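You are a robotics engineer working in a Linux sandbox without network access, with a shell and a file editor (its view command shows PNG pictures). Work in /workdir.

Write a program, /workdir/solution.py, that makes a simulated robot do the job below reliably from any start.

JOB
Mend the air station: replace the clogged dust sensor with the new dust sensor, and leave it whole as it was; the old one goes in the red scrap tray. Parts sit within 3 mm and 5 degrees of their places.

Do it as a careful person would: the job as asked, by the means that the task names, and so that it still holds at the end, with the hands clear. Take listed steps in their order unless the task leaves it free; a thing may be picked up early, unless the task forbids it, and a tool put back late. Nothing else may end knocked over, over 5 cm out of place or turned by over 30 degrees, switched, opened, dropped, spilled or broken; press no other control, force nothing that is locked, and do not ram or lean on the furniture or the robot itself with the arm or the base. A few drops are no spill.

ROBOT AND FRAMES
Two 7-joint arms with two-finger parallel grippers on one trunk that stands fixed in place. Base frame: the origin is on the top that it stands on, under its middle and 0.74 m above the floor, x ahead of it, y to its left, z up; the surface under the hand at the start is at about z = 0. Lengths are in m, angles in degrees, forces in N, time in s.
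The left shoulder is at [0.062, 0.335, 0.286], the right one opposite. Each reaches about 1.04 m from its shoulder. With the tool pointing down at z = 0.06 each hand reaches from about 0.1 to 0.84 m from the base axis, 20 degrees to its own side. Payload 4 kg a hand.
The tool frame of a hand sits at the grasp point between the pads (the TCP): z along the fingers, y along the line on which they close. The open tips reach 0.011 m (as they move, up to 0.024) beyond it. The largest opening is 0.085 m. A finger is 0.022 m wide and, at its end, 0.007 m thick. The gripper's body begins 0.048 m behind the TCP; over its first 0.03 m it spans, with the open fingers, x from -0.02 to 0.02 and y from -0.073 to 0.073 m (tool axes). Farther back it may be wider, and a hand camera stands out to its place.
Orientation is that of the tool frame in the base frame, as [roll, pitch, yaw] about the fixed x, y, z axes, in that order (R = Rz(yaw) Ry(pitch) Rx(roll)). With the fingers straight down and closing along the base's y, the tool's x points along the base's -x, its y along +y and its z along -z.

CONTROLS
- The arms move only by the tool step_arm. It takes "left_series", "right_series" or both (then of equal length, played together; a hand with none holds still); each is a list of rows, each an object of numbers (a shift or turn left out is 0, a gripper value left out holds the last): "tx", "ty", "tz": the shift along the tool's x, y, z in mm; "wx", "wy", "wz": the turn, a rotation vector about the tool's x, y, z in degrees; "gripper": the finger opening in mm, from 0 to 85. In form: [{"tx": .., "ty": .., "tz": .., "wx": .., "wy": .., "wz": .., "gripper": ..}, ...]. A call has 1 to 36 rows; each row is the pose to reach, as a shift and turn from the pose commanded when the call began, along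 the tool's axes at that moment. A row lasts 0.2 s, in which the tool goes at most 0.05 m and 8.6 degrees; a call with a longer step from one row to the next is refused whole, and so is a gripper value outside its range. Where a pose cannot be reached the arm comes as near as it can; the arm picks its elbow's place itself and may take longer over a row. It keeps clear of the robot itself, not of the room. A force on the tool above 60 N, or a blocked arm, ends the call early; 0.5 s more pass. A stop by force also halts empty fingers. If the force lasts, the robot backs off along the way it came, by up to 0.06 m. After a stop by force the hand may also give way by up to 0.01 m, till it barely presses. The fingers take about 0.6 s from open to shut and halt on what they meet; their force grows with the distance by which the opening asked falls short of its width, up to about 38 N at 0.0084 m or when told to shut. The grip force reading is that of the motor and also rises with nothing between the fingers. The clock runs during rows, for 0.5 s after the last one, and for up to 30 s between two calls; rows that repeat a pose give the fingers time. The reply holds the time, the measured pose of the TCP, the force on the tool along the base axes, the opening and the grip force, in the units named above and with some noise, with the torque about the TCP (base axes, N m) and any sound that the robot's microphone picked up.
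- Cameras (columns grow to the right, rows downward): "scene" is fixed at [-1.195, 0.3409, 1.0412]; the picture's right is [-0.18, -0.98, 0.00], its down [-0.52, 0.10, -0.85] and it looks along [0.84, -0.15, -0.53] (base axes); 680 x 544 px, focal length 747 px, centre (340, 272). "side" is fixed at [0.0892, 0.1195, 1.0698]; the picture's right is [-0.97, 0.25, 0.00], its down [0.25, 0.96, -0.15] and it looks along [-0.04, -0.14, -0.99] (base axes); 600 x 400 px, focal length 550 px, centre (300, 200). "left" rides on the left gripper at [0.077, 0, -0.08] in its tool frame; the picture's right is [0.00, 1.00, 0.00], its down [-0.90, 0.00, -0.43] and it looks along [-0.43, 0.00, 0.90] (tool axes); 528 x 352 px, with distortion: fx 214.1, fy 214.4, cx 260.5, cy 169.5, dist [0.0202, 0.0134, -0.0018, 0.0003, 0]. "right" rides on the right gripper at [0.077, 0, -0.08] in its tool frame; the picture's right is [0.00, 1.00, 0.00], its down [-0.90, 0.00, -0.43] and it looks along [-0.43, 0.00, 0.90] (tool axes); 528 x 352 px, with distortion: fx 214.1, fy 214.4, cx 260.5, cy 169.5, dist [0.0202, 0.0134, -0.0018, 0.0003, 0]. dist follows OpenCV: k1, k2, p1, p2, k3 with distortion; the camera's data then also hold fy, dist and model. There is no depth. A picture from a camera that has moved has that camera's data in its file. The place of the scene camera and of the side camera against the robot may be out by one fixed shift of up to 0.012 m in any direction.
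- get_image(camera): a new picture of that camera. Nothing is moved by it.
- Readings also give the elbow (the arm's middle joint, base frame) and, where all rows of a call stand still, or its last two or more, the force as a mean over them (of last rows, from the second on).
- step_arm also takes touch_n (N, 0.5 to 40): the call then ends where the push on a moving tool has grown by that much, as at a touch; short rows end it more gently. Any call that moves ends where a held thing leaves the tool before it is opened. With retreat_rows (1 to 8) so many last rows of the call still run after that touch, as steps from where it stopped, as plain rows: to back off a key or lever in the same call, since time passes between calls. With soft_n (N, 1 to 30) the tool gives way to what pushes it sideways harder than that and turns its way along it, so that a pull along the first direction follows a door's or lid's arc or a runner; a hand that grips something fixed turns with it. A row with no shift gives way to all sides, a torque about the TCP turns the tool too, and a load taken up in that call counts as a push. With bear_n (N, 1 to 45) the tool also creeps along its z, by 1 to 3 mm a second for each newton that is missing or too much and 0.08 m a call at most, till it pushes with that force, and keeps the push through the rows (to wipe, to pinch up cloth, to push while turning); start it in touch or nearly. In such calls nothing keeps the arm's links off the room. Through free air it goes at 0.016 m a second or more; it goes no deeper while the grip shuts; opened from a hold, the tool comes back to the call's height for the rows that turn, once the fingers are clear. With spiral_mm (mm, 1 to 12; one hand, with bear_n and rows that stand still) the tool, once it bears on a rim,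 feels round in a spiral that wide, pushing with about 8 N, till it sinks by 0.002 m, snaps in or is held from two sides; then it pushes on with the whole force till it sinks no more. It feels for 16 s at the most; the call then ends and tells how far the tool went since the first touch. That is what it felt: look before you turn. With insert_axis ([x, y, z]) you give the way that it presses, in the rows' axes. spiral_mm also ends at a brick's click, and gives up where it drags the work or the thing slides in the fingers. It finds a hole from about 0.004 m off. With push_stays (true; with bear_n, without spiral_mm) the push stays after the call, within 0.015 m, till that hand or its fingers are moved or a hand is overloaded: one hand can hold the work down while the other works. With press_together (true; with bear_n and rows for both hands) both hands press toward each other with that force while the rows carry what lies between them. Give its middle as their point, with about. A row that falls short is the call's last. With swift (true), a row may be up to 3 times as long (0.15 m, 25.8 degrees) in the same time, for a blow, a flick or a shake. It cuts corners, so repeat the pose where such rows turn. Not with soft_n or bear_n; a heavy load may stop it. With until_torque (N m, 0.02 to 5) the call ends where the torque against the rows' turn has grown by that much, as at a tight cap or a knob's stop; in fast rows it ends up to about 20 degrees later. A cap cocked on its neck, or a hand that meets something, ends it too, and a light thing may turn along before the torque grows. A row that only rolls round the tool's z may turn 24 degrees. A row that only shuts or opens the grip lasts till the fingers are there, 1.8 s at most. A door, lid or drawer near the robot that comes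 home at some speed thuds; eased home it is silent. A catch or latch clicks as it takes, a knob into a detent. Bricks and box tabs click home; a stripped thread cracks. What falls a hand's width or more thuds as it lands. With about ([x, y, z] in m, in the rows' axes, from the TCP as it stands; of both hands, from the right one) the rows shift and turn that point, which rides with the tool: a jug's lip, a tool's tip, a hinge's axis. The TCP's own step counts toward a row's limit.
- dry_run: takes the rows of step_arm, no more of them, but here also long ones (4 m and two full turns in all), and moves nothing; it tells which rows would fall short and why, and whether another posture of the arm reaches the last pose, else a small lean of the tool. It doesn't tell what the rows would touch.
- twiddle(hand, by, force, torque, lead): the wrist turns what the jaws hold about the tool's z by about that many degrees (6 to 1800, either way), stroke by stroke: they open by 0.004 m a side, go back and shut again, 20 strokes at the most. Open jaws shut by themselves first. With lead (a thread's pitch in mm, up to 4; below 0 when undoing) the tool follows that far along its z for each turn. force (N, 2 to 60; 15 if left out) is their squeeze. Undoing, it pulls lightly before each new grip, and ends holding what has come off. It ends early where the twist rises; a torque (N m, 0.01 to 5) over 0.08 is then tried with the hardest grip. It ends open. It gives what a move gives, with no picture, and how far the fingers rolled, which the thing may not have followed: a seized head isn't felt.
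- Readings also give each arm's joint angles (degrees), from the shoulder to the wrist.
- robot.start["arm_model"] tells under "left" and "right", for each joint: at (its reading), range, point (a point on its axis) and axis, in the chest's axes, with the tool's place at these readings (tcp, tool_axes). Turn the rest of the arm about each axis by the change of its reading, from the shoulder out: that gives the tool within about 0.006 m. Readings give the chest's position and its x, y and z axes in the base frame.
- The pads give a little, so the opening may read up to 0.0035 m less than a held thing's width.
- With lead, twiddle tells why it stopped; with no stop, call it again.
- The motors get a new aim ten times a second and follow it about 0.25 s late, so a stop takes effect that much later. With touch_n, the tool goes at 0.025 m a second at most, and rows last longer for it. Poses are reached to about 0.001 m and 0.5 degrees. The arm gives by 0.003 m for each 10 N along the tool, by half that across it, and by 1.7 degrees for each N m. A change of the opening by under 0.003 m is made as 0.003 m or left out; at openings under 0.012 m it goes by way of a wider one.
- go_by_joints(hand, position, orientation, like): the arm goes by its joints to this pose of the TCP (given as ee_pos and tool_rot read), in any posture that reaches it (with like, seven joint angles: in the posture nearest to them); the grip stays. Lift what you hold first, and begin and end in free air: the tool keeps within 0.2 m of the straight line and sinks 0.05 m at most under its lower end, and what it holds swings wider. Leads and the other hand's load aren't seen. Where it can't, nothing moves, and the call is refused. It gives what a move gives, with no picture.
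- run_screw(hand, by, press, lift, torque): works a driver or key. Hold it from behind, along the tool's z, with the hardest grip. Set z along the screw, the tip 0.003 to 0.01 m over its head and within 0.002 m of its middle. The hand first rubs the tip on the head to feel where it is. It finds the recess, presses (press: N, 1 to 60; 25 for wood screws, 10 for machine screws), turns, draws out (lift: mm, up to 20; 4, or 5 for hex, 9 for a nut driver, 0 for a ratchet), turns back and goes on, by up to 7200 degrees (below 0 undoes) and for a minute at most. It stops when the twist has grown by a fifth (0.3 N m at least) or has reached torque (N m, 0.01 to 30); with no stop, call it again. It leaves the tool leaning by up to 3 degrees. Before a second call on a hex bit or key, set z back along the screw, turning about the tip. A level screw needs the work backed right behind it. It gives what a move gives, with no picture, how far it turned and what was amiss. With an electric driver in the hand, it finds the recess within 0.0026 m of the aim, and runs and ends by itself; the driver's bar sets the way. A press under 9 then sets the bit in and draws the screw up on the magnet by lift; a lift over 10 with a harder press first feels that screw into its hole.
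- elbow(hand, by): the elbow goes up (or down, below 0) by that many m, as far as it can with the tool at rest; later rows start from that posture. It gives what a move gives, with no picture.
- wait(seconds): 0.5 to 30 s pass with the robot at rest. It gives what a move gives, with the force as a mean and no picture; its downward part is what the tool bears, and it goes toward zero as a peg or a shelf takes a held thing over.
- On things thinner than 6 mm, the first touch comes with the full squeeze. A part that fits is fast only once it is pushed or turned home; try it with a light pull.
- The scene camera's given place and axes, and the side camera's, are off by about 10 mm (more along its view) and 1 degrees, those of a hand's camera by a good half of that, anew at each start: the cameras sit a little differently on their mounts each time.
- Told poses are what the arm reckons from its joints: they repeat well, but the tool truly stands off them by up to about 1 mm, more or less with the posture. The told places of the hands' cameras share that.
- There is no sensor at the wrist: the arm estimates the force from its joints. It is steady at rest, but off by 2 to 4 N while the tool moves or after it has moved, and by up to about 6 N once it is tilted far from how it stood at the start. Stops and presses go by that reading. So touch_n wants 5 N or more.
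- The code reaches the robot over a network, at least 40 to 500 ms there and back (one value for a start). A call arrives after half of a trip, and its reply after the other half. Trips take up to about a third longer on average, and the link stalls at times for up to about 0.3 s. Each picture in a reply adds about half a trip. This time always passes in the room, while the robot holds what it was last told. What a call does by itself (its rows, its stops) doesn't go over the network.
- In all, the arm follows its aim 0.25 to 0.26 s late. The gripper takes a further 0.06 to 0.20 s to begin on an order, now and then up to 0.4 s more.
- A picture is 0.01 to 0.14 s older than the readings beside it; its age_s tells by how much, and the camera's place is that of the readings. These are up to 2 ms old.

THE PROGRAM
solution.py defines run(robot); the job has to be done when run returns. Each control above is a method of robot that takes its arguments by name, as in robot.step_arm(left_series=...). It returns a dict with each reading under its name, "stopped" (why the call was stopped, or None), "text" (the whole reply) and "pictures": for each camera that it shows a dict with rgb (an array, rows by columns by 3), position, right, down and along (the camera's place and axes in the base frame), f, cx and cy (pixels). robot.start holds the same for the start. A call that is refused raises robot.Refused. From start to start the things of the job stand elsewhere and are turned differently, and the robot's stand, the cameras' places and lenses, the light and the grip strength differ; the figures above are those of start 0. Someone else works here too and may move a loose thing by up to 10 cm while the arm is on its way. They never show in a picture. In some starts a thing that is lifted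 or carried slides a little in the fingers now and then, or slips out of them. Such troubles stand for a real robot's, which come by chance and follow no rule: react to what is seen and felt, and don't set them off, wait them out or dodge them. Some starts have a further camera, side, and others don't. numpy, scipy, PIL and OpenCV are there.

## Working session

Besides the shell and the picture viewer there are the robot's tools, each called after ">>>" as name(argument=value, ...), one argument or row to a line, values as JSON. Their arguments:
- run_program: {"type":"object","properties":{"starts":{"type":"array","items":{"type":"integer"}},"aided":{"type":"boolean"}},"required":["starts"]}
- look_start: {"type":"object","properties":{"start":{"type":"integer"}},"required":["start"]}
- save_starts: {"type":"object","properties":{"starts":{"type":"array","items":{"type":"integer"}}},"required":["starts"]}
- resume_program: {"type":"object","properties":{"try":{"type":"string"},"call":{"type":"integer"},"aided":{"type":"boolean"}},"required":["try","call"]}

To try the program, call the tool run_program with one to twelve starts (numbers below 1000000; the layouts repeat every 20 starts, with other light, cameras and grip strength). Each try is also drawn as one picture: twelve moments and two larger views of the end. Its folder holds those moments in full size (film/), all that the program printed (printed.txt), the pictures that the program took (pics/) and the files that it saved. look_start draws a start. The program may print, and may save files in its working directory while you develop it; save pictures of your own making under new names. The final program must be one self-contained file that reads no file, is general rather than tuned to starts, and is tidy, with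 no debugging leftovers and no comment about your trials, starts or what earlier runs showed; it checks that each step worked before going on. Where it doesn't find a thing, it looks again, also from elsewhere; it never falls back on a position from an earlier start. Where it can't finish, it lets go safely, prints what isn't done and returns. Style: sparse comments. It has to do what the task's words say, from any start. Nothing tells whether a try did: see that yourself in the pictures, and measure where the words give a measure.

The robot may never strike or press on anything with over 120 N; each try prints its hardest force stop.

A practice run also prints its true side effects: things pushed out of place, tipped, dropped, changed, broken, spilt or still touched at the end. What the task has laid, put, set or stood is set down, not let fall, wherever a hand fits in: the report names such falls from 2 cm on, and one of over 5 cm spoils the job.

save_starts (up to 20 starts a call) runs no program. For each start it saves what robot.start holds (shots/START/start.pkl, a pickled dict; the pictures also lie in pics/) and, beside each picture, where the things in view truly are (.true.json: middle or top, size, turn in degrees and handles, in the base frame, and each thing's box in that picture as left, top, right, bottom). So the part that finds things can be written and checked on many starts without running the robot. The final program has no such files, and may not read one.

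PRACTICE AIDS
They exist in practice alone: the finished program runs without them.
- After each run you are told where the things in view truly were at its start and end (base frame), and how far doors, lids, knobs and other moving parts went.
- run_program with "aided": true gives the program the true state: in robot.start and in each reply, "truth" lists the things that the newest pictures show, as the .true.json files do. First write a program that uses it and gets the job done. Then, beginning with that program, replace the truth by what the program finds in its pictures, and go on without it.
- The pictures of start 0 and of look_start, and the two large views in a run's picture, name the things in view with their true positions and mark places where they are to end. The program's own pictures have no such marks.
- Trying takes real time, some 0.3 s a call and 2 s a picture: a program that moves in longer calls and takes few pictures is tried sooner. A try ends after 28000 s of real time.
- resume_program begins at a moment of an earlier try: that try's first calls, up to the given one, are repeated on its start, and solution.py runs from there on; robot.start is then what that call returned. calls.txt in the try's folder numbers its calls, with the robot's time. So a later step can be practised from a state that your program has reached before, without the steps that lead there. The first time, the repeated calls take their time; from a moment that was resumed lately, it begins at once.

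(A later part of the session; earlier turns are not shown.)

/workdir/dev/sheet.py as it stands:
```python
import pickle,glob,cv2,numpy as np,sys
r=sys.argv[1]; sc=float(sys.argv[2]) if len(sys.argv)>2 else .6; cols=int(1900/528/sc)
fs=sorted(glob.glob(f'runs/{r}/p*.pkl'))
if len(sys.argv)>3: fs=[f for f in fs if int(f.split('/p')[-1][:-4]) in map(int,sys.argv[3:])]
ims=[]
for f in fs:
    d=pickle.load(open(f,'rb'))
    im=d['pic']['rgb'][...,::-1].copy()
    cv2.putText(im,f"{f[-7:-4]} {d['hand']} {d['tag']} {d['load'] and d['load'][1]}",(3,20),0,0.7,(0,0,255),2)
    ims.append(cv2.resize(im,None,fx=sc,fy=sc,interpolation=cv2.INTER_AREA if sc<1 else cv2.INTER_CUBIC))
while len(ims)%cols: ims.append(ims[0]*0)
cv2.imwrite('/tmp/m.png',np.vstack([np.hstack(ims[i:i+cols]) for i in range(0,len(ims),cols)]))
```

>>> run_program(
  starts=[819,808,802,805,807,810,813,814,815],
  aided=true,
)

```text
start 819: the program ran to its end; ended at 345 s after 207 calls; force stops 0; side effects: none; picture: runs/033_start819/film.png
truly, at the start (base frame, m): air station base middle [0.22, 0.111, 0.024], turned -126.0 degrees; new dust sensor middle [0.135, 0.011, 0.011], turned -101.0 degrees; air station hood middle [0.22, 0.111, 0.032], turned -126.0 degrees; red scrap tray top [0.33, 0.04, 0.004], turned 42.0 degrees; red plug middle [0.483, 0.458, 0.006], turned 135.0 degrees; red plug middle [0.515, 0.427, 0.006], turned 135.0 degrees; green plug middle [0.412, 0.386, 0.006], turned -45.0 degrees; yellow plug middle [0.547, 0.394, 0.006], turned 135.0 degrees; green plug middle [0.443, 0.355, 0.006], turned -45.0 degrees; yellow plug middle [0.578, 0.363, 0.006], turned 135.0 degrees; blue plug middle [0.476, 0.323, 0.006], turned -45.0 degrees; blue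 plug middle [0.507, 0.292, 0.006], turned -45.0 degrees; scrap tray middle [0.33, 0.04, 0.011], turned 42.0 degrees; orange power switch middle [0.541, 0.207, 0.089], slid to 0.0 (shut 0.0, open 0.016); green patch lead middle [0.338, 0.281, 0.003]; blue patch lead middle [0.402, 0.218, 0.003]
truly, at the end (base frame, m): air station base middle [0.22, 0.111, 0.024], turned -126.0 degrees; new dust sensor middle [0.22, 0.111, 0.026], turned -126.0 degrees; air station hood middle [0.22, 0.111, 0.032], turned -126.0 degrees; clogged dust sensor middle [0.33, 0.04, 0.015], turned -78.0 degrees; red scrap tray top [0.33, 0.04, 0.004], turned 42.0 degrees; green plug middle [0.443, 0.355, 0.006], turned -45.0 degrees; green plug middle [0.412, 0.386, 0.006], turned -45.0 degrees; green patch lead middle [0.338, 0.281, 0.003]; blue patch lead middle [0.402, 0.218, 0.003]; blue plug middle [0.507, 0.292, 0.006], turned -45.0 degrees; orange power switch middle [0.541, 0.207, 0.089], slid to 0.0 (shut 0.0, open 0.016); scrap tray middle [0.33, 0.04, 0.011], turned 42.0 degrees; red plug middle [0.515, 0.427, 0.006], turned 135.0 degrees; red plug middle [0.483, 0.458, 0.006], turned 135.0 degrees; yellow plug middle [0.547, 0.394, 0.006], turned 135.0 degrees; yellow plug middle [0.578, 0.363, 0.006], turned 135.0 degrees
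truly, parts that move: orange power switch slides from 0 (shut) to 16 (open) mm: 0 at the start, 0 to 0 on the way, 0 at the end
The air station is mended.

start 808: the program ran to its end; ended at 376 s after 229 calls; force stops 0; side effects: none; picture: runs/033_start808/film.png
truly, at the start (base frame, m): air station base middle [0.212, -0.072, 0.024], turned -114.0 degrees; new dust sensor middle [0.308, 0.051, 0.011], turned 174.0 degrees; air station hood middle [0.212, -0.072, 0.032], turned -114.0 degrees; red scrap tray top [0.371, -0.191, 0.004], turned -121.0 degrees; orange power switch middle [0.436, 0.279, 0.089], slid to 0.0 (shut 0.0, open 0.016); blue patch lead middle [0.33, 0.188, 0.003]; scrap tray middle [0.371, -0.191, 0.011], turned -121.0 degrees; green patch lead middle [0.24, 0.188, 0.003]; patch chart middle [0.637, 0.365, 0.187], turned -90.0 degrees; blue plug middle [0.352, 0.315, 0.006], turned 0.0 degrees; blue plug middle [0.308, 0.315, 0.006], turned 0.0 degrees; green plug middle [0.262, 0.315, 0.006], turned 0.0 degrees; green plug middle [0.218, 0.315, 0.006], turned 0.0 degrees
truly, at the end (base frame, m): air station base middle [0.212, -0.073, 0.024], turned -114.0 degrees; new dust sensor middle [0.213, -0.073, 0.026], turned 66.0 degrees; air station hood middle [0.212, -0.073, 0.032], turned -114.0 degrees; clogged dust sensor middle [0.371, -0.192, 0.015], turned -60.0 degrees; red scrap tray top [0.371, -0.191, 0.004], turned -121.0 degrees; scrap tray middle [0.371, -0.191, 0.011], turned -121.0 degrees; green patch lead middle [0.24, 0.188, 0.003]; blue patch lead middle [0.33, 0.188, 0.003]; green plug middle [0.262, 0.315, 0.006], turned 0.0 degrees; green plug middle [0.218, 0.315, 0.006],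 turned 0.0 degrees; blue plug middle [0.308, 0.315, 0.006], turned 0.0 degrees; blue plug middle [0.352, 0.315, 0.006], turned 0.0 degrees
truly, parts that move: orange power switch slides from 0 (shut) to 16 (open) mm: 0 at the start, 0 to 0 on the way, 0 at the end
Trouble: the clogged sensor left the fingers.
Trouble: the new sensor left the fingers.
The air station is mended.

start 802: the program ran to its end; ended at 444 s after 303 calls; force stops 0; side effects: none; picture: runs/033_start802/film.png
truly, at the start (base frame, m): air station base middle [0.255, 0.097, 0.024], turned -137.0 degrees; new dust sensor middle [0.156, -0.061, 0.011], turned -62.0 degrees; air station hood middle [0.255, 0.097, 0.032], turned -137.0 degrees; red scrap tray top [0.303, -0.037, 0.004], turned -135.0 degrees; orange power switch middle [0.576, 0.242, 0.089], slid to 0.0 (shut 0.0, open 0.016); blue patch lead middle [0.437, 0.253, 0.003]; blue plug middle [0.511, 0.358, 0.006], turned -45.0 degrees; green patch lead middle [0.374, 0.317, 0.003]; green plug middle [0.478, 0.391, 0.006], turned -45.0 degrees; blue plug middle [0.542, 0.327, 0.006], turned -45.0 degrees; green plug middle [0.447, 0.422, 0.006], turned -45.0 degrees; yellow plug middle [0.582, 0.429, 0.006], turned 135.0 degrees; red plug middle [0.55, 0.462, 0.006], turned 135.0 degrees; yellow plug middle [0.613, 0.398, 0.006], turned 135.0 degrees; red plug middle [0.519, 0.493, 0.006], turned 135.0 degrees; scrap tray middle [0.303, -0.037, 0.011], turned -135.0 degrees
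truly, at the end (base frame, m): air station base middle [0.255, 0.097, 0.024], turned -137.0 degrees; new dust sensor middle [0.255, 0.097, 0.026], turned -137.0 degrees; clamp bar middle [0.255, 0.097, 0.042], turned -137.0 degrees; air station hood middle [0.255, 0.097, 0.032], turned -137.0 degrees; clogged dust sensor middle [0.303, -0.036, 0.015], turned 165.0 degrees; red scrap tray top [0.303, -0.037, 0.004], turned -135.0 degrees; scrap tray middle [0.303, -0.037, 0.011], turned -135.0 degrees; orange power switch middle [0.576, 0.242, 0.089], slid to 0.0 (shut 0.0, open 0.016); green patch lead middle [0.374, 0.317, 0.003]; blue patch lead middle [0.437, 0.253, 0.003]; blue plug middle [0.542, 0.327, 0.006], turned -45.0 degrees; blue plug middle [0.511, 0.358, 0.006], turned -45.0 degrees; green plug middle [0.478, 0.391, 0.006], turned -45.0 degrees; green plug middle [0.447, 0.422, 0.006], turned -45.0 degrees; patch chart middle [0.78, 0.161, 0.187], turned -135.0 degrees; yellow plug middle [0.582, 0.429, 0.006], turned 135.0 degrees
truly, parts that move: orange power switch slides from 0 (shut) to 16 (open) mm: 0 at the start, 0 to 0 on the way, 0 at the end
Trouble: the clamp bar is not to be seen where it was.
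Trouble: the station is not to be seen where it was.
Trouble: the station is not to be seen where it was.
The air station is mended.

start 805: the program ran to its end; ended at 332 s after 214 calls; force stops 0; side effects: none; picture: runs/033_start805/film.png
truly, at the start (base frame, m): air station base middle [0.209, 0.119, 0.024], turned -163.0 degrees; new dust sensor middle [0.137, -0.061, 0.011], turned -73.0 degrees; air station hood middle [0.209, 0.119, 0.032], turned -163.0 degrees; red scrap tray top [0.303, -0.037, 0.004], turned -135.0 degrees; green plug middle [0.447, 0.422, 0.006], turned -45.0 degrees; green plug middle [0.478, 0.391, 0.006], turned -45.0 degrees; blue plug middle [0.511, 0.358, 0.006], turned -45.0 degrees; orange power switch middle [0.576, 0.242, 0.089], slid to 0.0 (shut 0.0, open 0.016); red plug middle [0.519, 0.493, 0.006], turned 135.0 degrees; green patch lead middle [0.374, 0.317, 0.003]; red plug middle [0.55, 0.462, 0.006], turned 135.0 degrees; blue plug middle [0.542, 0.327, 0.006], turned -45.0 degrees; yellow plug middle [0.582, 0.429, 0.006], turned 135.0 degrees; blue patch lead middle [0.437, 0.253, 0.003]; yellow plug middle [0.613, 0.398, 0.006], turned 135.0 degrees; scrap tray middle [0.303, -0.037, 0.011], turned -135.0 degrees
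truly, at the end (base frame, m): air station base middle [0.209, 0.121, 0.024], turned -164.0 degrees; new dust sensor middle [0.209, 0.121, 0.026], turned -164.0 degrees; air station hood middle [0.209, 0.121, 0.032], turned -164.0 degrees; clogged dust sensor middle [0.303, -0.036, 0.015], turned 165.0 degrees; red scrap tray top [0.303, -0.037, 0.004], turned -135.0 degrees; green patch lead middle [0.374, 0.317, 0.003]; blue patch lead middle [0.437, 0.253, 0.003]; green plug middle [0.447, 0.422, 0.006], turned -45.0 degrees; green plug middle [0.478, 0.391, 0.006], turned -45.0 degrees; blue plug middle [0.511, 0.358, 0.006], turned -45.0 degrees; orange power switch middle [0.576, 0.242, 0.089], slid to 0.0 (shut 0.0, open 0.016); blue plug middle [0.542, 0.327, 0.006], turned -45.0 degrees; scrap tray middle [0.303, -0.037, 0.011], turned -135.0 degrees; red plug middle [0.519, 0.493, 0.006], turned 135.0 degrees; red plug middle [0.55, 0.462, 0.006], turned 135.0 degrees; yellow plug middle [0.582, 0.429, 0.006], turned 135.0 degrees
truly, parts that move: orange power switch slides from 0 (shut) to 16 (open) mm: 0 at the start, 0 to 0 on the way, 0 at the end
The air station is mended.

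start 807: the program ran to its end; ended at 333 s after 213 calls; force stops 0; side effects: none; picture: runs/033_start807/film.png
truly, at the start (base frame, m): air station base middle [0.272, 0.11, 0.024], turned -139.0 degrees; new dust sensor middle [0.223, -0.042, 0.011], turned -48.0 degrees; air station hood middle [0.272, 0.11, 0.032], turned -139.0 degrees; red scrap tray top [0.341, 0.018, 0.004], turned 125.0 degrees; orange power switch middle [0.576, 0.242, 0.089], slid to 0.0 (shut 0.0, open 0.016); scrap tray middle [0.341, 0.018, 0.011], turned 125.0 degrees; green patch lead middle [0.374, 0.317, 0.003]; green plug middle [0.478, 0.391, 0.006], turned -45.0 degrees; blue plug middle [0.511, 0.358, 0.006], turned -45.0 degrees; blue patch lead middle [0.437, 0.253, 0.003]; green plug middle [0.447, 0.422, 0.006], turned -45.0 degrees; blue plug middle [0.542, 0.327, 0.006], turned -45.0 degrees; red plug middle [0.55, 0.462, 0.006], turned 135.0 degrees; yellow plug middle [0.582, 0.429, 0.006], turned 135.0 degrees; red plug middle [0.519, 0.493, 0.006], turned 135.0 degrees; yellow plug middle [0.613, 0.398, 0.006], turned 135.0 degrees
truly, at the end (base frame, m): air station base middle [0.272, 0.11, 0.024], turned -139.0 degrees; new dust sensor middle [0.272, 0.11, 0.026], turned -139.0 degrees; air station hood middle [0.272, 0.11, 0.032], turned -139.0 degrees; clogged dust sensor middle [0.341, 0.018, 0.015], turned -144.0 degrees; red scrap tray top [0.341, 0.018, 0.004], turned 125.0 degrees; green patch lead middle [0.374, 0.317, 0.003]; blue patch lead middle [0.437, 0.253, 0.003]; scrap tray middle [0.341, 0.018, 0.011], turned 125.0 degrees; green plug middle [0.447, 0.422, 0.006], turned -45.0 degrees; green plug middle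 [0.478, 0.391, 0.006], turned -45.0 degrees; orange power switch middle [0.576, 0.242, 0.089], slid to 0.0 (shut 0.0, open 0.016)
truly, parts that move: orange power switch slides from 0 (shut) to 16 (open) mm: 0 at the start, 0 to 0 on the way, 0 at the end
The air station is mended.

start 810: the program ran to its end; ended at 187 s after 120 calls; force stops 0; side effects: none; picture: runs/033_start810/film.png
truly, at the start (base frame, m): air station base middle [0.316, 0.093, 0.024], turned -104.0 degrees; new dust sensor middle [0.147, 0.201, 0.011], turned -88.0 degrees; air station hood middle [0.316, 0.093, 0.032], turned -104.0 degrees; red scrap tray top [0.237, -0.059, 0.004], turned 70.0 degrees; scrap tray middle [0.237, -0.059, 0.011], turned 70.0 degrees; orange power switch middle [0.576, 0.243, 0.089], slid to 0.0 (shut 0.0, open 0.016); green patch lead middle [0.374, 0.317, 0.003]; green plug middle [0.478, 0.391, 0.006], turned -45.0 degrees; green plug middle [0.447, 0.422, 0.006], turned -45.0 degrees; blue plug middle [0.511, 0.358, 0.006], turned -45.0 degrees; blue patch lead middle [0.437, 0.253, 0.003]; blue plug middle [0.542, 0.327, 0.006], turned -45.0 degrees; red plug middle [0.55, 0.462, 0.006], turned 135.0 degrees; red plug middle [0.519, 0.493, 0.006], turned 135.0 degrees; yellow plug middle [0.582, 0.43, 0.006], turned 135.0 degrees; yellow plug middle [0.613, 0.398, 0.006], turned 135.0 degrees
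truly, at the end (base frame, m): air station base middle [0.316, 0.093, 0.024], turned -104.0 degrees; new dust sensor middle [0.147, 0.201, 0.011], turned -88.0 degrees; air station hood middle [0.316, 0.093, 0.033], turned -104.0 degrees; red scrap tray top [0.237, -0.059, 0.004], turned 70.0 degrees; scrap tray middle [0.237, -0.059, 0.011], turned 70.0 degrees; green patch lead middle [0.374, 0.317, 0.003]; green plug middle [0.447, 0.422, 0.006], turned -45.0 degrees; blue patch lead middle [0.437, 0.253, 0.003]; green plug middle [0.478, 0.391, 0.006], turned -45.0 degrees; blue plug middle [0.511, 0.358, 0.006], turned -45.0 degrees; red plug middle [0.519, 0.493, 0.006], turned 135.0 degrees; orange power switch middle [0.576, 0.243, 0.089], slid to 0.0 (shut 0.0, open 0.016); blue plug middle [0.542, 0.327, 0.006], turned -45.0 degrees; yellow plug middle [0.582, 0.43, 0.006], turned 135.0 degrees; yellow plug middle [0.613, 0.398, 0.006], turned 135.0 degrees
truly, parts that move: orange power switch slides from 0 (shut) to 16 (open) mm: 0 at the start, 0 to 0 on the way, 0 at the end
Trouble: the station is not to be seen where it was.
Trouble: found no way to put the hood down.
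Trouble: found no way to put the hood down.
Trouble: found no way to put the hood down.
Trouble: found no way to put the hood down.
Trouble: found no way to put the hood down.
Trouble: found no way to put the hood down.
Trouble: found no way to put the hood down.
Trouble: found no way to put the hood down.
Trouble: found no way to put the hood down.
Trouble: found no way to put the hood down.
Trouble: found no way to put the hood down.
Trouble: found no way to put the hood down.
Trouble: found no way to put the hood down.
Trouble: found no way to put the hood down.
Trouble: found no way to put the hood down.
Trouble: found no way to put the hood down.
Trouble: found no way to put the hood down.
Trouble: found no way to put the hood down.
Trouble: found no way to put the hood down.
Trouble: found no way to put the hood down.
Trouble: found no way to put the hood down.
Trouble: found no way to put the hood down.
Trouble: found no way to put the hood down.
Trouble: found no way to put the hood down.
Not done: the clogged sensor is not in the scrap tray; the new sensor is not in its socket; the hood is not snapped on.

start 813: the program ran to its end; ended at 382 s after 221 calls; force stops 0; side effects: none; picture: runs/033_start813/film.png
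truly, at the start (base frame, m): air station base middle [0.376, 0.01, 0.024], turned -71.0 degrees; new dust sensor middle [0.177, -0.161, 0.011], turned -159.0 degrees; air station hood middle [0.376, 0.01, 0.032], turned -71.0 degrees; red scrap tray top [0.39, -0.17, 0.004], turned 48.0 degrees; orange power switch middle [0.436, 0.279, 0.089], slid to 0.0 (shut 0.0, open 0.016); scrap tray middle [0.39, -0.17, 0.011], turned 48.0 degrees; blue patch lead middle [0.33, 0.188, 0.003]; green patch lead middle [0.24, 0.188, 0.003]; blue plug middle [0.352, 0.315, 0.006], turned 0.0 degrees; blue plug middle [0.308, 0.315, 0.006], turned 0.0 degrees; green plug middle [0.262, 0.315, 0.006], turned 0.0 degrees; green plug middle [0.218, 0.315, 0.006], turned 0.0 degrees; patch chart middle [0.637, 0.365, 0.187], turned -90.0 degrees
truly, at the end (base frame, m): air station base middle [0.376, 0.01, 0.024], turned -71.0 degrees; new dust sensor middle [0.376, 0.01, 0.026], turned -71.0 degrees; air station hood middle [0.376, 0.01, 0.032], turned -71.0 degrees; clogged dust sensor middle [0.391, -0.17, 0.015], turned -72.0 degrees; red scrap tray top [0.39, -0.17, 0.004], turned 48.0 degrees; blue patch lead middle [0.33, 0.188, 0.003]; scrap tray middle [0.39, -0.17, 0.011], turned 48.0 degrees; green patch lead middle [0.24, 0.188, 0.003]; blue plug middle [0.352, 0.315, 0.006], turned 0.0 degrees; blue plug middle [0.308, 0.315, 0.006], turned 0.0 degrees; orange t-shirt middle [0.078, -0.514, 0.026], its own corners (two of the hem, then the upper outer ends) [[0.06, -0.506, 0.001], [0.094, -0.565, 0.001], [0.116, -0.601, 0.005], [0.012, -0.441, 0.001]], the middle of its top edge [0.079, -0.629, 0.001], 24% lying open; green plug middle [0.262, 0.315, 0.006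], turned 0.0 degrees; green plug middle [0.218, 0.315, 0.006], turned 0.0 degrees; patch chart middle [0.637, 0.365, 0.187], turned -90.0 degrees; yellow plug middle [0.352, 0.416, 0.006], turned -180.0 degrees; yellow plug middle [0.308, 0.416, 0.006], turned -180.0 degrees
truly, parts that move: orange power switch slides from 0 (shut) to 16 (open) mm: 0 at the start, 0 to 0 on the way, 0 at the end
Trouble: the new sensor left the fingers.
The air station is mended.

start 814: the program ran to its end; ended at 329 s after 211 calls; force stops 0; side effects: none; picture: runs/033_start814/film.png
truly, at the start (base frame, m): air station base middle [0.317, -0.043, 0.024], turned -87.0 degrees; new dust sensor middle [0.237, -0.222, 0.011], turned -75.0 degrees; air station hood middle [0.317, -0.043, 0.032], turned -87.0 degrees; red scrap tray top [0.44, -0.112, 0.004], turned -90.0 degrees; orange power switch middle [0.436, 0.279, 0.089], slid to 0.0 (shut 0.0, open 0.016); patch chart middle [0.637, 0.365, 0.187], turned -90.0 degrees; scrap tray middle [0.44, -0.112, 0.011], turned -90.0 degrees; blue patch lead middle [0.33, 0.188, 0.003]; blue plug middle [0.352, 0.314, 0.006], turned 0.0 degrees; green patch lead middle [0.24, 0.188, 0.003]; blue plug middle [0.308, 0.314, 0.006], turned 0.0 degrees
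truly, at the end (base frame, m): air station base middle [0.317, -0.043, 0.024], turned -87.0 degrees; new dust sensor middle [0.317, -0.043, 0.026], turned -87.0 degrees; air station hood middle [0.317, -0.043, 0.032], turned -87.0 degrees; clogged dust sensor middle [0.44, -0.112, 0.015], turned -30.0 degrees; red scrap tray top [0.44, -0.112, 0.004], turned -90.0 degrees; scrap tray middle [0.44, -0.112, 0.011], turned -90.0 degrees; blue patch lead middle [0.33, 0.188, 0.003]; green patch lead middle [0.24, 0.188, 0.003]; orange power switch middle [0.436, 0.279, 0.089], slid to 0.0 (shut 0.0, open 0.016); blue plug middle [0.352, 0.314, 0.006], turned 0.0 degrees; blue plug middle [0.308, 0.314, 0.006], turned 0.0 degrees; green plug middle [0.262, 0.314, 0.006], turned 0.0 degrees; green plug middle [0.218, 0.314, 0.006], turned 0.0 degrees; orange t-shirt middle [0.078, -0.514, 0.026], its own corners (two of the hem, then the upper outer ends) [[0.06, -0.506, 0.001], [0.094, -0.565, 0.001], [0.116, -0.601, 0.005], [0.012, -0.441, 0.001]], the middle of its top edge [0.078, -0.629, 0.001], 24% lying open
truly, parts that move: orange power switch slides from 0 (shut) to 16 (open) mm: 0 at the start, 0 to 0 on the way, 0 at the end
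The air station is mended.

start 815: the program ran to its end; ended at 404 s after 214 calls; force stops 0; side effects: none; picture: runs/033_start815/film.png
truly, at the start (base frame, m): air station base middle [0.21, 0.144, 0.024], turned -135.0 degrees; new dust sensor middle [0.166, -0.013, 0.011], turned 122.0 degrees; air station hood middle [0.21, 0.144, 0.032], turned -135.0 degrees; red scrap tray top [0.257, -0.054, 0.004], turned 66.0 degrees; red plug middle [0.514, 0.427, 0.006], turned 135.0 degrees; red plug middle [0.483, 0.458, 0.006], turned 135.0 degrees; green plug middle [0.443, 0.355, 0.006], turned -45.0 degrees; green plug middle [0.412, 0.386, 0.006], turned -45.0 degrees; yellow plug middle [0.547, 0.394, 0.006], turned 135.0 degrees; blue plug middle [0.476, 0.323, 0.006], turned -45.0 degrees; yellow plug middle [0.578, 0.363, 0.006], turned 135.0 degrees; orange power switch middle [0.541, 0.207, 0.089], slid to 0.0 (shut 0.0, open 0.016); blue plug middle [0.507, 0.292, 0.006], turned -45.0 degrees; scrap tray middle [0.257, -0.054, 0.011], turned 66.0 degrees; green patch lead middle [0.338, 0.282, 0.003]; blue patch lead middle [0.402, 0.218, 0.003]
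truly, at the end (base frame, m): air station base middle [0.211, 0.145, 0.024], turned -135.0 degrees; new dust sensor middle [0.211, 0.145, 0.026], turned 45.0 degrees; air station hood middle [0.211, 0.145, 0.032], turned -135.0 degrees; clogged dust sensor middle [0.257, -0.054, 0.015], turned -174.0 degrees; red scrap tray top [0.257, -0.054, 0.004], turned 66.0 degrees; green patch lead middle [0.338, 0.282, 0.003]; green plug middle [0.412, 0.386, 0.006], turned -45.0 degrees; green plug middle [0.443, 0.355, 0.006], turned -45.0 degrees; blue plug middle [0.476, 0.323, 0.006], turned -45.0 degrees; blue patch lead middle [0.402, 0.218, 0.003]; blue plug middle [0.507, 0.292, 0.006], turned -45.0 degrees; orange power switch middle [0.541, 0.207, 0.089], slid to 0.0 (shut 0.0, open 0.016); red plug middle [0.483, 0.458, 0.006], turned 135.0 degrees; red plug middle [0.514, 0.427, 0.006], turned 135.0 degrees; yellow plug middle [0.547, 0.394, 0.006], turned 135.0 degrees; scrap tray middle [0.257, -0.054, 0.011], turned 66.0 degrees
truly, parts that move: orange power switch slides from 0 (shut) to 16 (open) mm: 0 at the start, 0 to 0 on the way, 0 at the end
The air station is mended.
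```

```bash
cd /workdir; cut -c1-200 runs/033_start810/log.txt | head -40; echo; cut -c1-200 runs/033_start802/log.txt | head -100; python3 dev/sheet.py 033_start810 0.89
```

```text
  p1 c1 l survey<run |  |base [-316.  -93.   -0.] -76.0 t0 u4.5  {'old', 'base', 'bar', 'tray', 'hood', 'new'}
  p2 c2 r survey<run | hood s0.98 v1.00 c1.00 x1; tray s1.00 v0.53 c1.00 x1 |base [-4.   2.8 -0. ] 0.2 t0 u4.3 CHANGE  {'new'}
  p3 c16 l survey<run | new s0.99 v1.00 c0.79 x0; tray s1.00 v1.00 c0.90 x1 |base [-2.4  4.  -0. ] 0.2 t0 u3.5 CHANGE  {'old', 'base', 'bar', 'hood'}
  p4 c25 r survey<run | hood s0.97 v0.91 c1.00 x1; new s1.00 v1.00 c0.77 x2; tray s0.98 v1.00 c1.00 x7 |base [ 0.4  0.2 -0. ] 0.2 t0 u2.1 CHANGE  
  p5 c32 l calibrate |  |base [ 0.4  0.2 -0. ] 0.2 t0 u2.6 CHANGE  {'old', 'base', 'bar', 'hood'}
## Trouble: the station is not to be seen where it was.
  p6 c34 l recover<run |  |hood [0.4 0.2 0. ] 0.2 t0 u2.6  {'base', 'hood', 'old', 'bar'}
  p7 c38 l search<advance |  |base [ 0.4  0.2 -0. ] 0.2 t0 u2.6  {'base', 'hood', 'old', 'bar'}
  p8 c41 l search<advance |  |base [ 0.4  0.2 -0. ] 0.2 t0 u2.6  {'base', 'hood', 'old', 'bar'}
  p9 c48 l search<advance |  |base [ 0.4  0.2 -0. ] 0.2 t0 u2.6  {'base', 'hood', 'old', 'bar'}
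   elbow right True 0.005
  p10 c59 r search<advance | hood s0.95 v1.00 c1.00 x3 |base [ 0.1 -1.3 -0. ] 0.3 t0 u1.9  
  p11 c61 r calibrate | hood s0.92 v1.00 c1.00 x2 |base [ 0.5 -1.1 -0. ] 0.3 t0 u1.7  
   elbow right True 0.008
  p12 c66 r calibrate | hood s1.00 v1.00 c1.00 x3 |base [ 0.2  0.2 -0. ] 0.4 t0 u1.0  
  p13 c69 r reach | hood s1.00 v1.00 c1.00 x1 |hood [ 0.2 -0.3  0. ] 0.4 t0 u0.8  
  p14 c71 r reach | hood s1.00 v1.00 c1.00 x2 |hood [ 0.4 -0.2  0. ] 0.3 t0 u0.8  
open 3.2 right 0.068 [0.052 0.   ]
hold True -0.0006 -0.1
pull 0.0031 2.8 14.5 False
  p15 c94 r look_at_load<put<advance | hood s0.90 v1.00 c0.88 x2 |hood [-0.2  0.5  0.1] 0.3 t0 u0.7  
## Trouble: found no way to put the hood down.
  p16 c95 r look_at_load<put<advance | hood s0.90 v1.00 c0.88 x0 |hood [-0.2  0.5 -0.1] 0.3 t0 u0.7  
## Trouble: found no way to put the hood down.
  p17 c96 r look_at_load<put<advance | hood s0.89 v1.00 c0.88 x0 |hood [-0.2  0.5 -0.2] 0.3 t0 u0.7  
## Trouble: found no way to put the hood down.
  p18 c97 r look_at_load<put<advance | hood s0.89 v1.00 c0.88 x0 |hood [-0.2  0.3 -0.3] 0.3 t0 u0.7  
## Trouble: found no way to put the hood down.
  p19 c98 r look_at_load<put<advance | hood s0.89 v1.00 c0.88 x0 |hood [-0.2  0.3 -0.3] 0.3 t0 u0.7  
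## Trouble: found no way to put the hood down.
  p20 c99 r look_at_load<put<advance | hood s0.90 v1.00 c0.88 x0 |hood [-0.2  0.3 -0.3] 0.3 t0 u0.7  
## Trouble: found no way to put the hood down.
  p21 c100 r look_at_load<put<advance | hood s0.89 v1.00 c0.88 x0 |hood [-0.2  0.3 -0.3] 0.3 t0 u0.7  
## Trouble: found no way to put the hood down.
  p22 c101 r look_at_load<put<advance | hood s0.90 v1.00 c0.88 x0 |hood [-0.2  0.4 -0.3] 0.3 t0 u0.7  
## Trouble: found no way to put the hood down.
  p23 c102 r look_at_load<put<advance | hood s0.90 v1.00 c0.88 x0 |hood [-0.2  0.4 -0.2] 0.3 t0 u0.7  
## Trouble: found no way to put the hood down.
  p24 c103 r look_at_load<put<advance | hood s0.90 v1.00 c0.88 x0 |hood [-0.2  0.3 -0.3] 0.3 t0 u0.7  
## Trouble: found no way to put the hood down.

  p1 c1 l survey<run |  |base [-255.  -97.   -0.] -43.0 t0 u4.5  {'bar', 'old', 'new', 'base', 'tray', 'hood'}
  p2 c2 r survey<run | hood s0.93 v0.88 c1.00 x0; tray s1.00 v1.00 c1.00 x7 |base [-3.2 -6.  -0. ] 0.4 t0 u4.3 CHANGE  {'new'}
   elbow left True 0.004
  p3 c8 l survey<run | hood s0.97 v1.00 c1.00 x18; new s1.00 v1.00 c0.99 x1; tray s1.00 v1.00 c1.00 x13 |base [-1.9 -6.  -0. ] 0.3 t0 u3.5 CHANGE  
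  p4 c19 r survey<run | hood s0.85 v1.00 c1.00 x11; new s0.98 v1.00 c0.98 x2; tray s0.98 v1.00 c1.00 x6 |base [ 1.4  0.4 -0. ] 0.3 t0 u2.0  
  p5 c23 r calibrate | hood s0.96 v1.00 c1.00 x4 |base [ 0.7  0.  -0. ] 0.6 t0 u1.3  
  p6 c27 r calibrate | hood s1.00 v1.00 c1.00 x2 |base [ 1.4  0.7 -0. ] 0.4 t0 u0.9  
   elbow right True 0.004
  p7 c36 r reach | hood s0.99 v0.81 c1.00 x1 |hood [1.1 0.9 0. ] 0.4 t0 u0.6  
  p8 c38 r reach | hood s1.00 v1.00 c1.00 x1 |hood [1.  0.9 0. ] 0.3 t0 u0.6  
open 2.8 right 0.068 [0.052 0.   ]
hold True -0.0005 0.9
pull 0.0033 -1.2 10.8 False
  p9 c56 r look_at_load<put<advance | hood s0.93 v1.00 c0.93 x0 |hood [ 0.4  0.6 -0.5] 0.4 t0 u0.6  
  p10 c58 r hover | hood s0.94 v1.00 c0.96 x2 |hood [0.4 0.6 0.2] 0.4 t0 u0.6  
  p11 c60 r hover | hood s0.93 v1.00 c0.91 x0 |hood [ 0.9  0.7 -0.5] 0.4 t1 u0.6  
set down hood -0.0002
  p12 c65 r confirm<let_go | hood s0.98 v1.00 c1.00 x0 |hood [0.4 1.2 0. ] 0.5 t0 u0.6  
transfer bar None 1.3 ('right', 0.016, 0)
  p13 c73 r reach | base s0.99 v0.72 c0.74 x0 |bar [ 1.1  0.5 -0. ] 0.4 t0 u0.5  
  p14 c75 r reach | base s0.86 v0.73 c0.82 x0 |bar [ 1.2  0.4 -0. ] 0.4 t0 u0.5  
  p15 c81 r look_at_load<put<advance | bar s0.91 v1.00 c0.92 x1 |bar [ 0.5  0.4 -0.5] 0.3 t0 u0.5  
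  p16 c84 r hover | bar s0.94 v1.00 c0.84 x3 |bar [1.5 0.5 0.1] 0.6 t0 u0.5  
  p17 c86 r hover | bar s0.94 v1.00 c0.85 x2 |bar [ 0.7  0.2 -0.1] 0.5 t0 u0.5  
set down bar -0.0
  p18 c91 r confirm<let_go | bar s1.00 v1.00 c0.96 x0 |bar [2. 0. 0.] 0.6 t0 u0.5  
transfer old tray 0.2 ('right', 0.034, 0)
  p19 c95 r reach | base s0.98 v0.74 c0.80 x0 |old [0.9 0.7 0. ] 0.3 t0 u0.5  
  p20 c97 r reach | base s0.91 v0.81 c0.91 x1 |old [1.  0.5 0. ] 0.3 t0 u0.5  
  p21 c103 r look_at_load<put<advance | old s0.51 v1.00 c0.86 x0 |old [ 1.   1.3 -0.5] 0.3 t0 u0.5  
   elbow right False 0.029
  p22 c107 r hover | old s0.66 v1.00 c0.95 x1; tray s1.00 v0.90 c0.60 x0 |tray [0.4 1.2 0. ] 0.1 t0 |old [ 0.8  0.7 -0.6] 0.2 t0 u0.5  
  p23 c109 r hover | old s0.65 v1.00 c0.88 x3 |old [ 0.5  0.8 -1.1] -0.1 t1 u0.5  
set down old 0.0037
  p24 c114 r confirm<let_go | tray s1.00 v0.82 c0.86 x1 |old [1.  0.3 0. ] 0.1 t0 u0.5  
confirm old 0.67 1.0 1.0 [-0.5  0.6 -1.3  0.1  1.  -0.6]
transfer new base 0.4 ('right', 0.034, 0)
  p25 c120 r reach | new s1.00 v1.00 c1.00 x1 |new [1.3 0.2 0. ] -0.3 t0 u0.4  
  p26 c122 r reach | new s1.00 v1.00 c0.84 x3 |new [1.4 0.1 0. ] -0.3 t0 u0.4  
  p27 c131 r hover | new s0.87 v1.00 c0.96 x1; base s0.94 v0.71 c0.71 x0 |base [ 0.9  0.5 -0. ] 0.3 t0 |new [ 0.2  0.2 -0.5] 0.1 t1 u0.4  
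  p28 c133 r hover | new s0.86 v1.00 c0.91 x0; base s0.80 v0.54 c0.60 x1 |base [ 1.   0.6 -0. ] 0.3 t0 |new [ 0.7  0.3 -0.2] 0.2 t0 u0.4  
  p29 c137 r look_at_load<seat<put | new s0.87 v0.88 c0.86 x0 |new [ 0.9  0.4 -0.3] 0.2 t0 u0.4  
seat new 0 0 [ 0.3  0.1 -0.3] [-0.  -0.2 -0.1] -0.3 1.0 True
  p30 c140 r confirm<let_go | base s0.85 v0.78 c0.89 x0 |new [0.9 0.6 0. ] 0.3 t0 u0.4  
confirm new 1.0 0.88 0.88 [ 0.1 -0.  -0.2  0.2 -0.   0.2]
transfer bar base 0.9 ('right', 0.016, 0)
  p31 c144 r reach | bar s1.00 v1.00 c0.97 x0 |bar [ 1.8 -0.2  0. ] 0.6 t0 u0.4  
find bar []
  p32 c146 r reach |  |bar [-25.2  45.8   0. ] 0.6 t0 u0.4 CHANGE  {'bar'}
## Trouble: the clamp bar is not to be seen where it was.
find bar [(1.0, 24, 1.0, 0.76), (1.0, 18, 1.0, 0.76), (1.0, 18, 1.0, 0.75)]
settle bar None [0.4229 0.0071 0.0052] 1 1 0.0002
  p33 c150 r recover<run | bar s1.00 v1.00 c0.76 x3 |bar [1.9 0.1 0. ] -0.4 t0 u0.4 CHANGE  
transfer bar base 2.9 ('left', 0.016, 0)
  p34 c161 l calibrate | base s0.99 v0.84 c0.84 x4 |base [ 0.9 -0.  -0. ] 0.1 t0 u1.4  
  p35 c165 l calibrate | base s0.88 v0.79 c0.89 x2 |base [ 0.6  0.5 -0. ] 0.1 t0 u1.2  
  p36 c170 l calibrate | base s0.98 v0.84 c0.95 x2 |base [ 0.3 -0.2 -0. ] 0.1 t0 u0.9  
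  p37 c177 l reach | bar s1.00 v1.00 c0.96 x1 |bar [ 0.6 -0.5  0. ] -0.5 t0 u0.8  
  p38 c179 l reach | bar s1.00 v1.00 c1.00 x1 |bar [ 0.5 -0.4  0. ] -0.5 t0 u0.8  
   elbow left False 0.059
   elbow left False 0.059
  p39 c189 l hover | bar s0.91 v1.00 c0.83 x1; base s1.00 v0.61 c0.80 x1 |base [ 0.1 -0.1 -0. ] 0.0 t0 |bar [-0.  -0.  -0.1] 0.3 t1 u0.7  
   elbow left False 0.059
  p40 c192 l hover | bar s0.87 v1.00 c0.87 x1; base s0.96 v0.49 c0.91 x1 |base [ 0.1 -0.4 -0. ] 0.1 t0 |bar [ 0.4 -0.3  0.5] -0.2 t1 u0.7  
  p41 c196 l look_at_load<seat<put | bar s0.90 v0.91 c0.88 x0 |bar [-0.2 -0.5  0.3] 0.1 t0 u0.7  
seat bar 0 0 [-0.3  0.1  0.3] [0.  0.1 0. ] 0.2 2.3 True
  p42 c199 l confirm<let_go | base s0.99 v0.68 c0.89 x0 |bar [ 0.1 -0.3 -0. ] 0.1 t0 u0.6  
confirm bar 0.96 1.0 1.0 [-0.6 -0.1  0.9  0.4  0.1 -0. ]
transfer hood base 0.0 ('right', 0.057, 0)
  p43 c209 r reach | hood s0.96 v0.90 c1.00 x2 |hood [0.3 1.1 0. ] 0.3 t0 u0.4  
  p44 c211 r reach | hood s0.89 v1.00 c1.00 x2 |hood [0.7 1.  0. ] 0.2 t0 u0.4  
  p45 c218 r hover | hood s0.85 v1.00 c0.88 x1; base s0.98 v0.35 c0.77 x1 |base [ 0.8  0.4 -0. ] 0.2 t0 |hood [ 0.8  0.7 -0.1] 0.0 t0 u0.4  
  p46 c220 r hover | hood s0.86 v1.00 c0.84 x0 |base [ 0.8  0.4 -0. ] 0.2 t0 |hood [1.3 0.8 0.4] -0.4 t0 u0.4  
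## Trouble: the station is not to be seen where it was.
  p47 c221 r look_at_load<put<advance | hood s0.86 v1.00 c0.87 x0 |hood [1.2 0.7 0.2] -0.4 t0 u0.4  {'bar', 'new', 'base'}
  p48 c223 r hover | hood s0.86 v1.00 c0.86 x1 |base [ 0.8  0.4 -0. ] 0.2 t0 |hood [ 1.4  1.1 -0.7] 0.1 t1 u0.4  {'bar', 'new', 'base'}
## Trouble: the station is not to be seen where it was.
  p49 c224 r look_at_load<put<advance | hood s0.87 v1.00 c0.87 x0 |hood [1.5 1.2 0.2] 0.1 t1 u0.4  {'bar', 'new', 'base'}
  p50 c229 r hover | hood s0.85 v1.00 c0.92 x1 |hood [ 1.1  0.2 -0.6] -0.2 t0 u0.4  {'bar', 'new', 'base'}
  p51 c231 r hover | hood s0.89 v1.00 c0.96 x2 |hood [ 0.8  0.7 -0.1] 0.3 t0 u0.4  {'bar', 'new', 'base'}
set down hood -0.0006
  p52 c236 r confirm<let_go | hood s0.93 v1.00 c1.00 x0 |hood [1.7 1.1 0. ] 0.2 t0 u0.4  {'bar', 'new', 'base'}
  p53 c241 r search<advance |  |base [ 0.8  0.4 -0. ] 0.2 t0 u0.4  {'bar', 'new', 'base'}
  p54 c244 r search<advance |  |base [ 0.8  0.4 -0. ] 0.2 t0 u0.4  {'bar', 'new', 'base'}
   elbow right True 0.007
  p55 c252 r search<advance |  |base [ 0.8  0.4 -0. ] 0.2 t0 u0.4  {'bar', 'new', 'base'}
  p56 c261 l search<advance | base s0.83 v0.95 c0.54 x0 |base [ 0.4  0.  -0. ] 0.1 t0 u0.6  
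transfer hood base 1.5 ('right', 0.057, 16)
  p57 c271 r reach | hood s1.00 v1.00 c1.00 x1 |hood [1.3 0.9 0. ] 0.3 t0 u0.4  
  p58 c273 r reach | hood s0.99 v1.00 c1.00 x1 |hood [1.5 1.  0. ] 0.2 t0 u0.4  
  p59 c281 r hover | hood s0.90 v1.00 c0.91 x0; base s0.99 v0.41 c0.90 x2 |base [ 0.6  0.6 -0. ] 0.1 t0 |hood [ 1.2  1.3 -0. ] 0.3 t0 u0.4  
  p60 c283 r hover | hood s0.92 v1.00 c0.83 x0; base s0.70 v0.10 c1.00 x15 |base [ 1.2  1.2 -0. ] -0.1 t0 |hood [ 1.4  0.3 -0.1] -0.2 t0 u0.4  
  p61 c287 r look_at_load<seat<put | hood s0.91 v1.00 c0.83 x0 |hood [ 1.3  1.  -0. ] 0.3 t0 u0.4  
seat hood 0 0 [-0.1 -0.2  1. ] [-0.4 -0.   0.3] 1.1 1.2 True
push 23.6 True
  p62 c296 r confirm<let_go | hood s1.00 v1.00 c1.00 x0 |hood [1.2 1.1 0. ] 0.2 t0 u0.4  
   elbow right True 0.006
  p63 c301 r confirm<inspect | tray s1.00 v1.00 c1.00 x6 |old [1.2 0.7 0. ] 0.1 t0 u0.4  
confirm old 1.0 1.0 1.0 [ 0.4  0.5 -0.2  0.6  0.5 -0.4]
  p64 c303 r confirm<inspect | hood s0.99 v1.00 c1.00 x18 |hood [0.7 1.5 0. ] 0.3 t0 u0.3  
```

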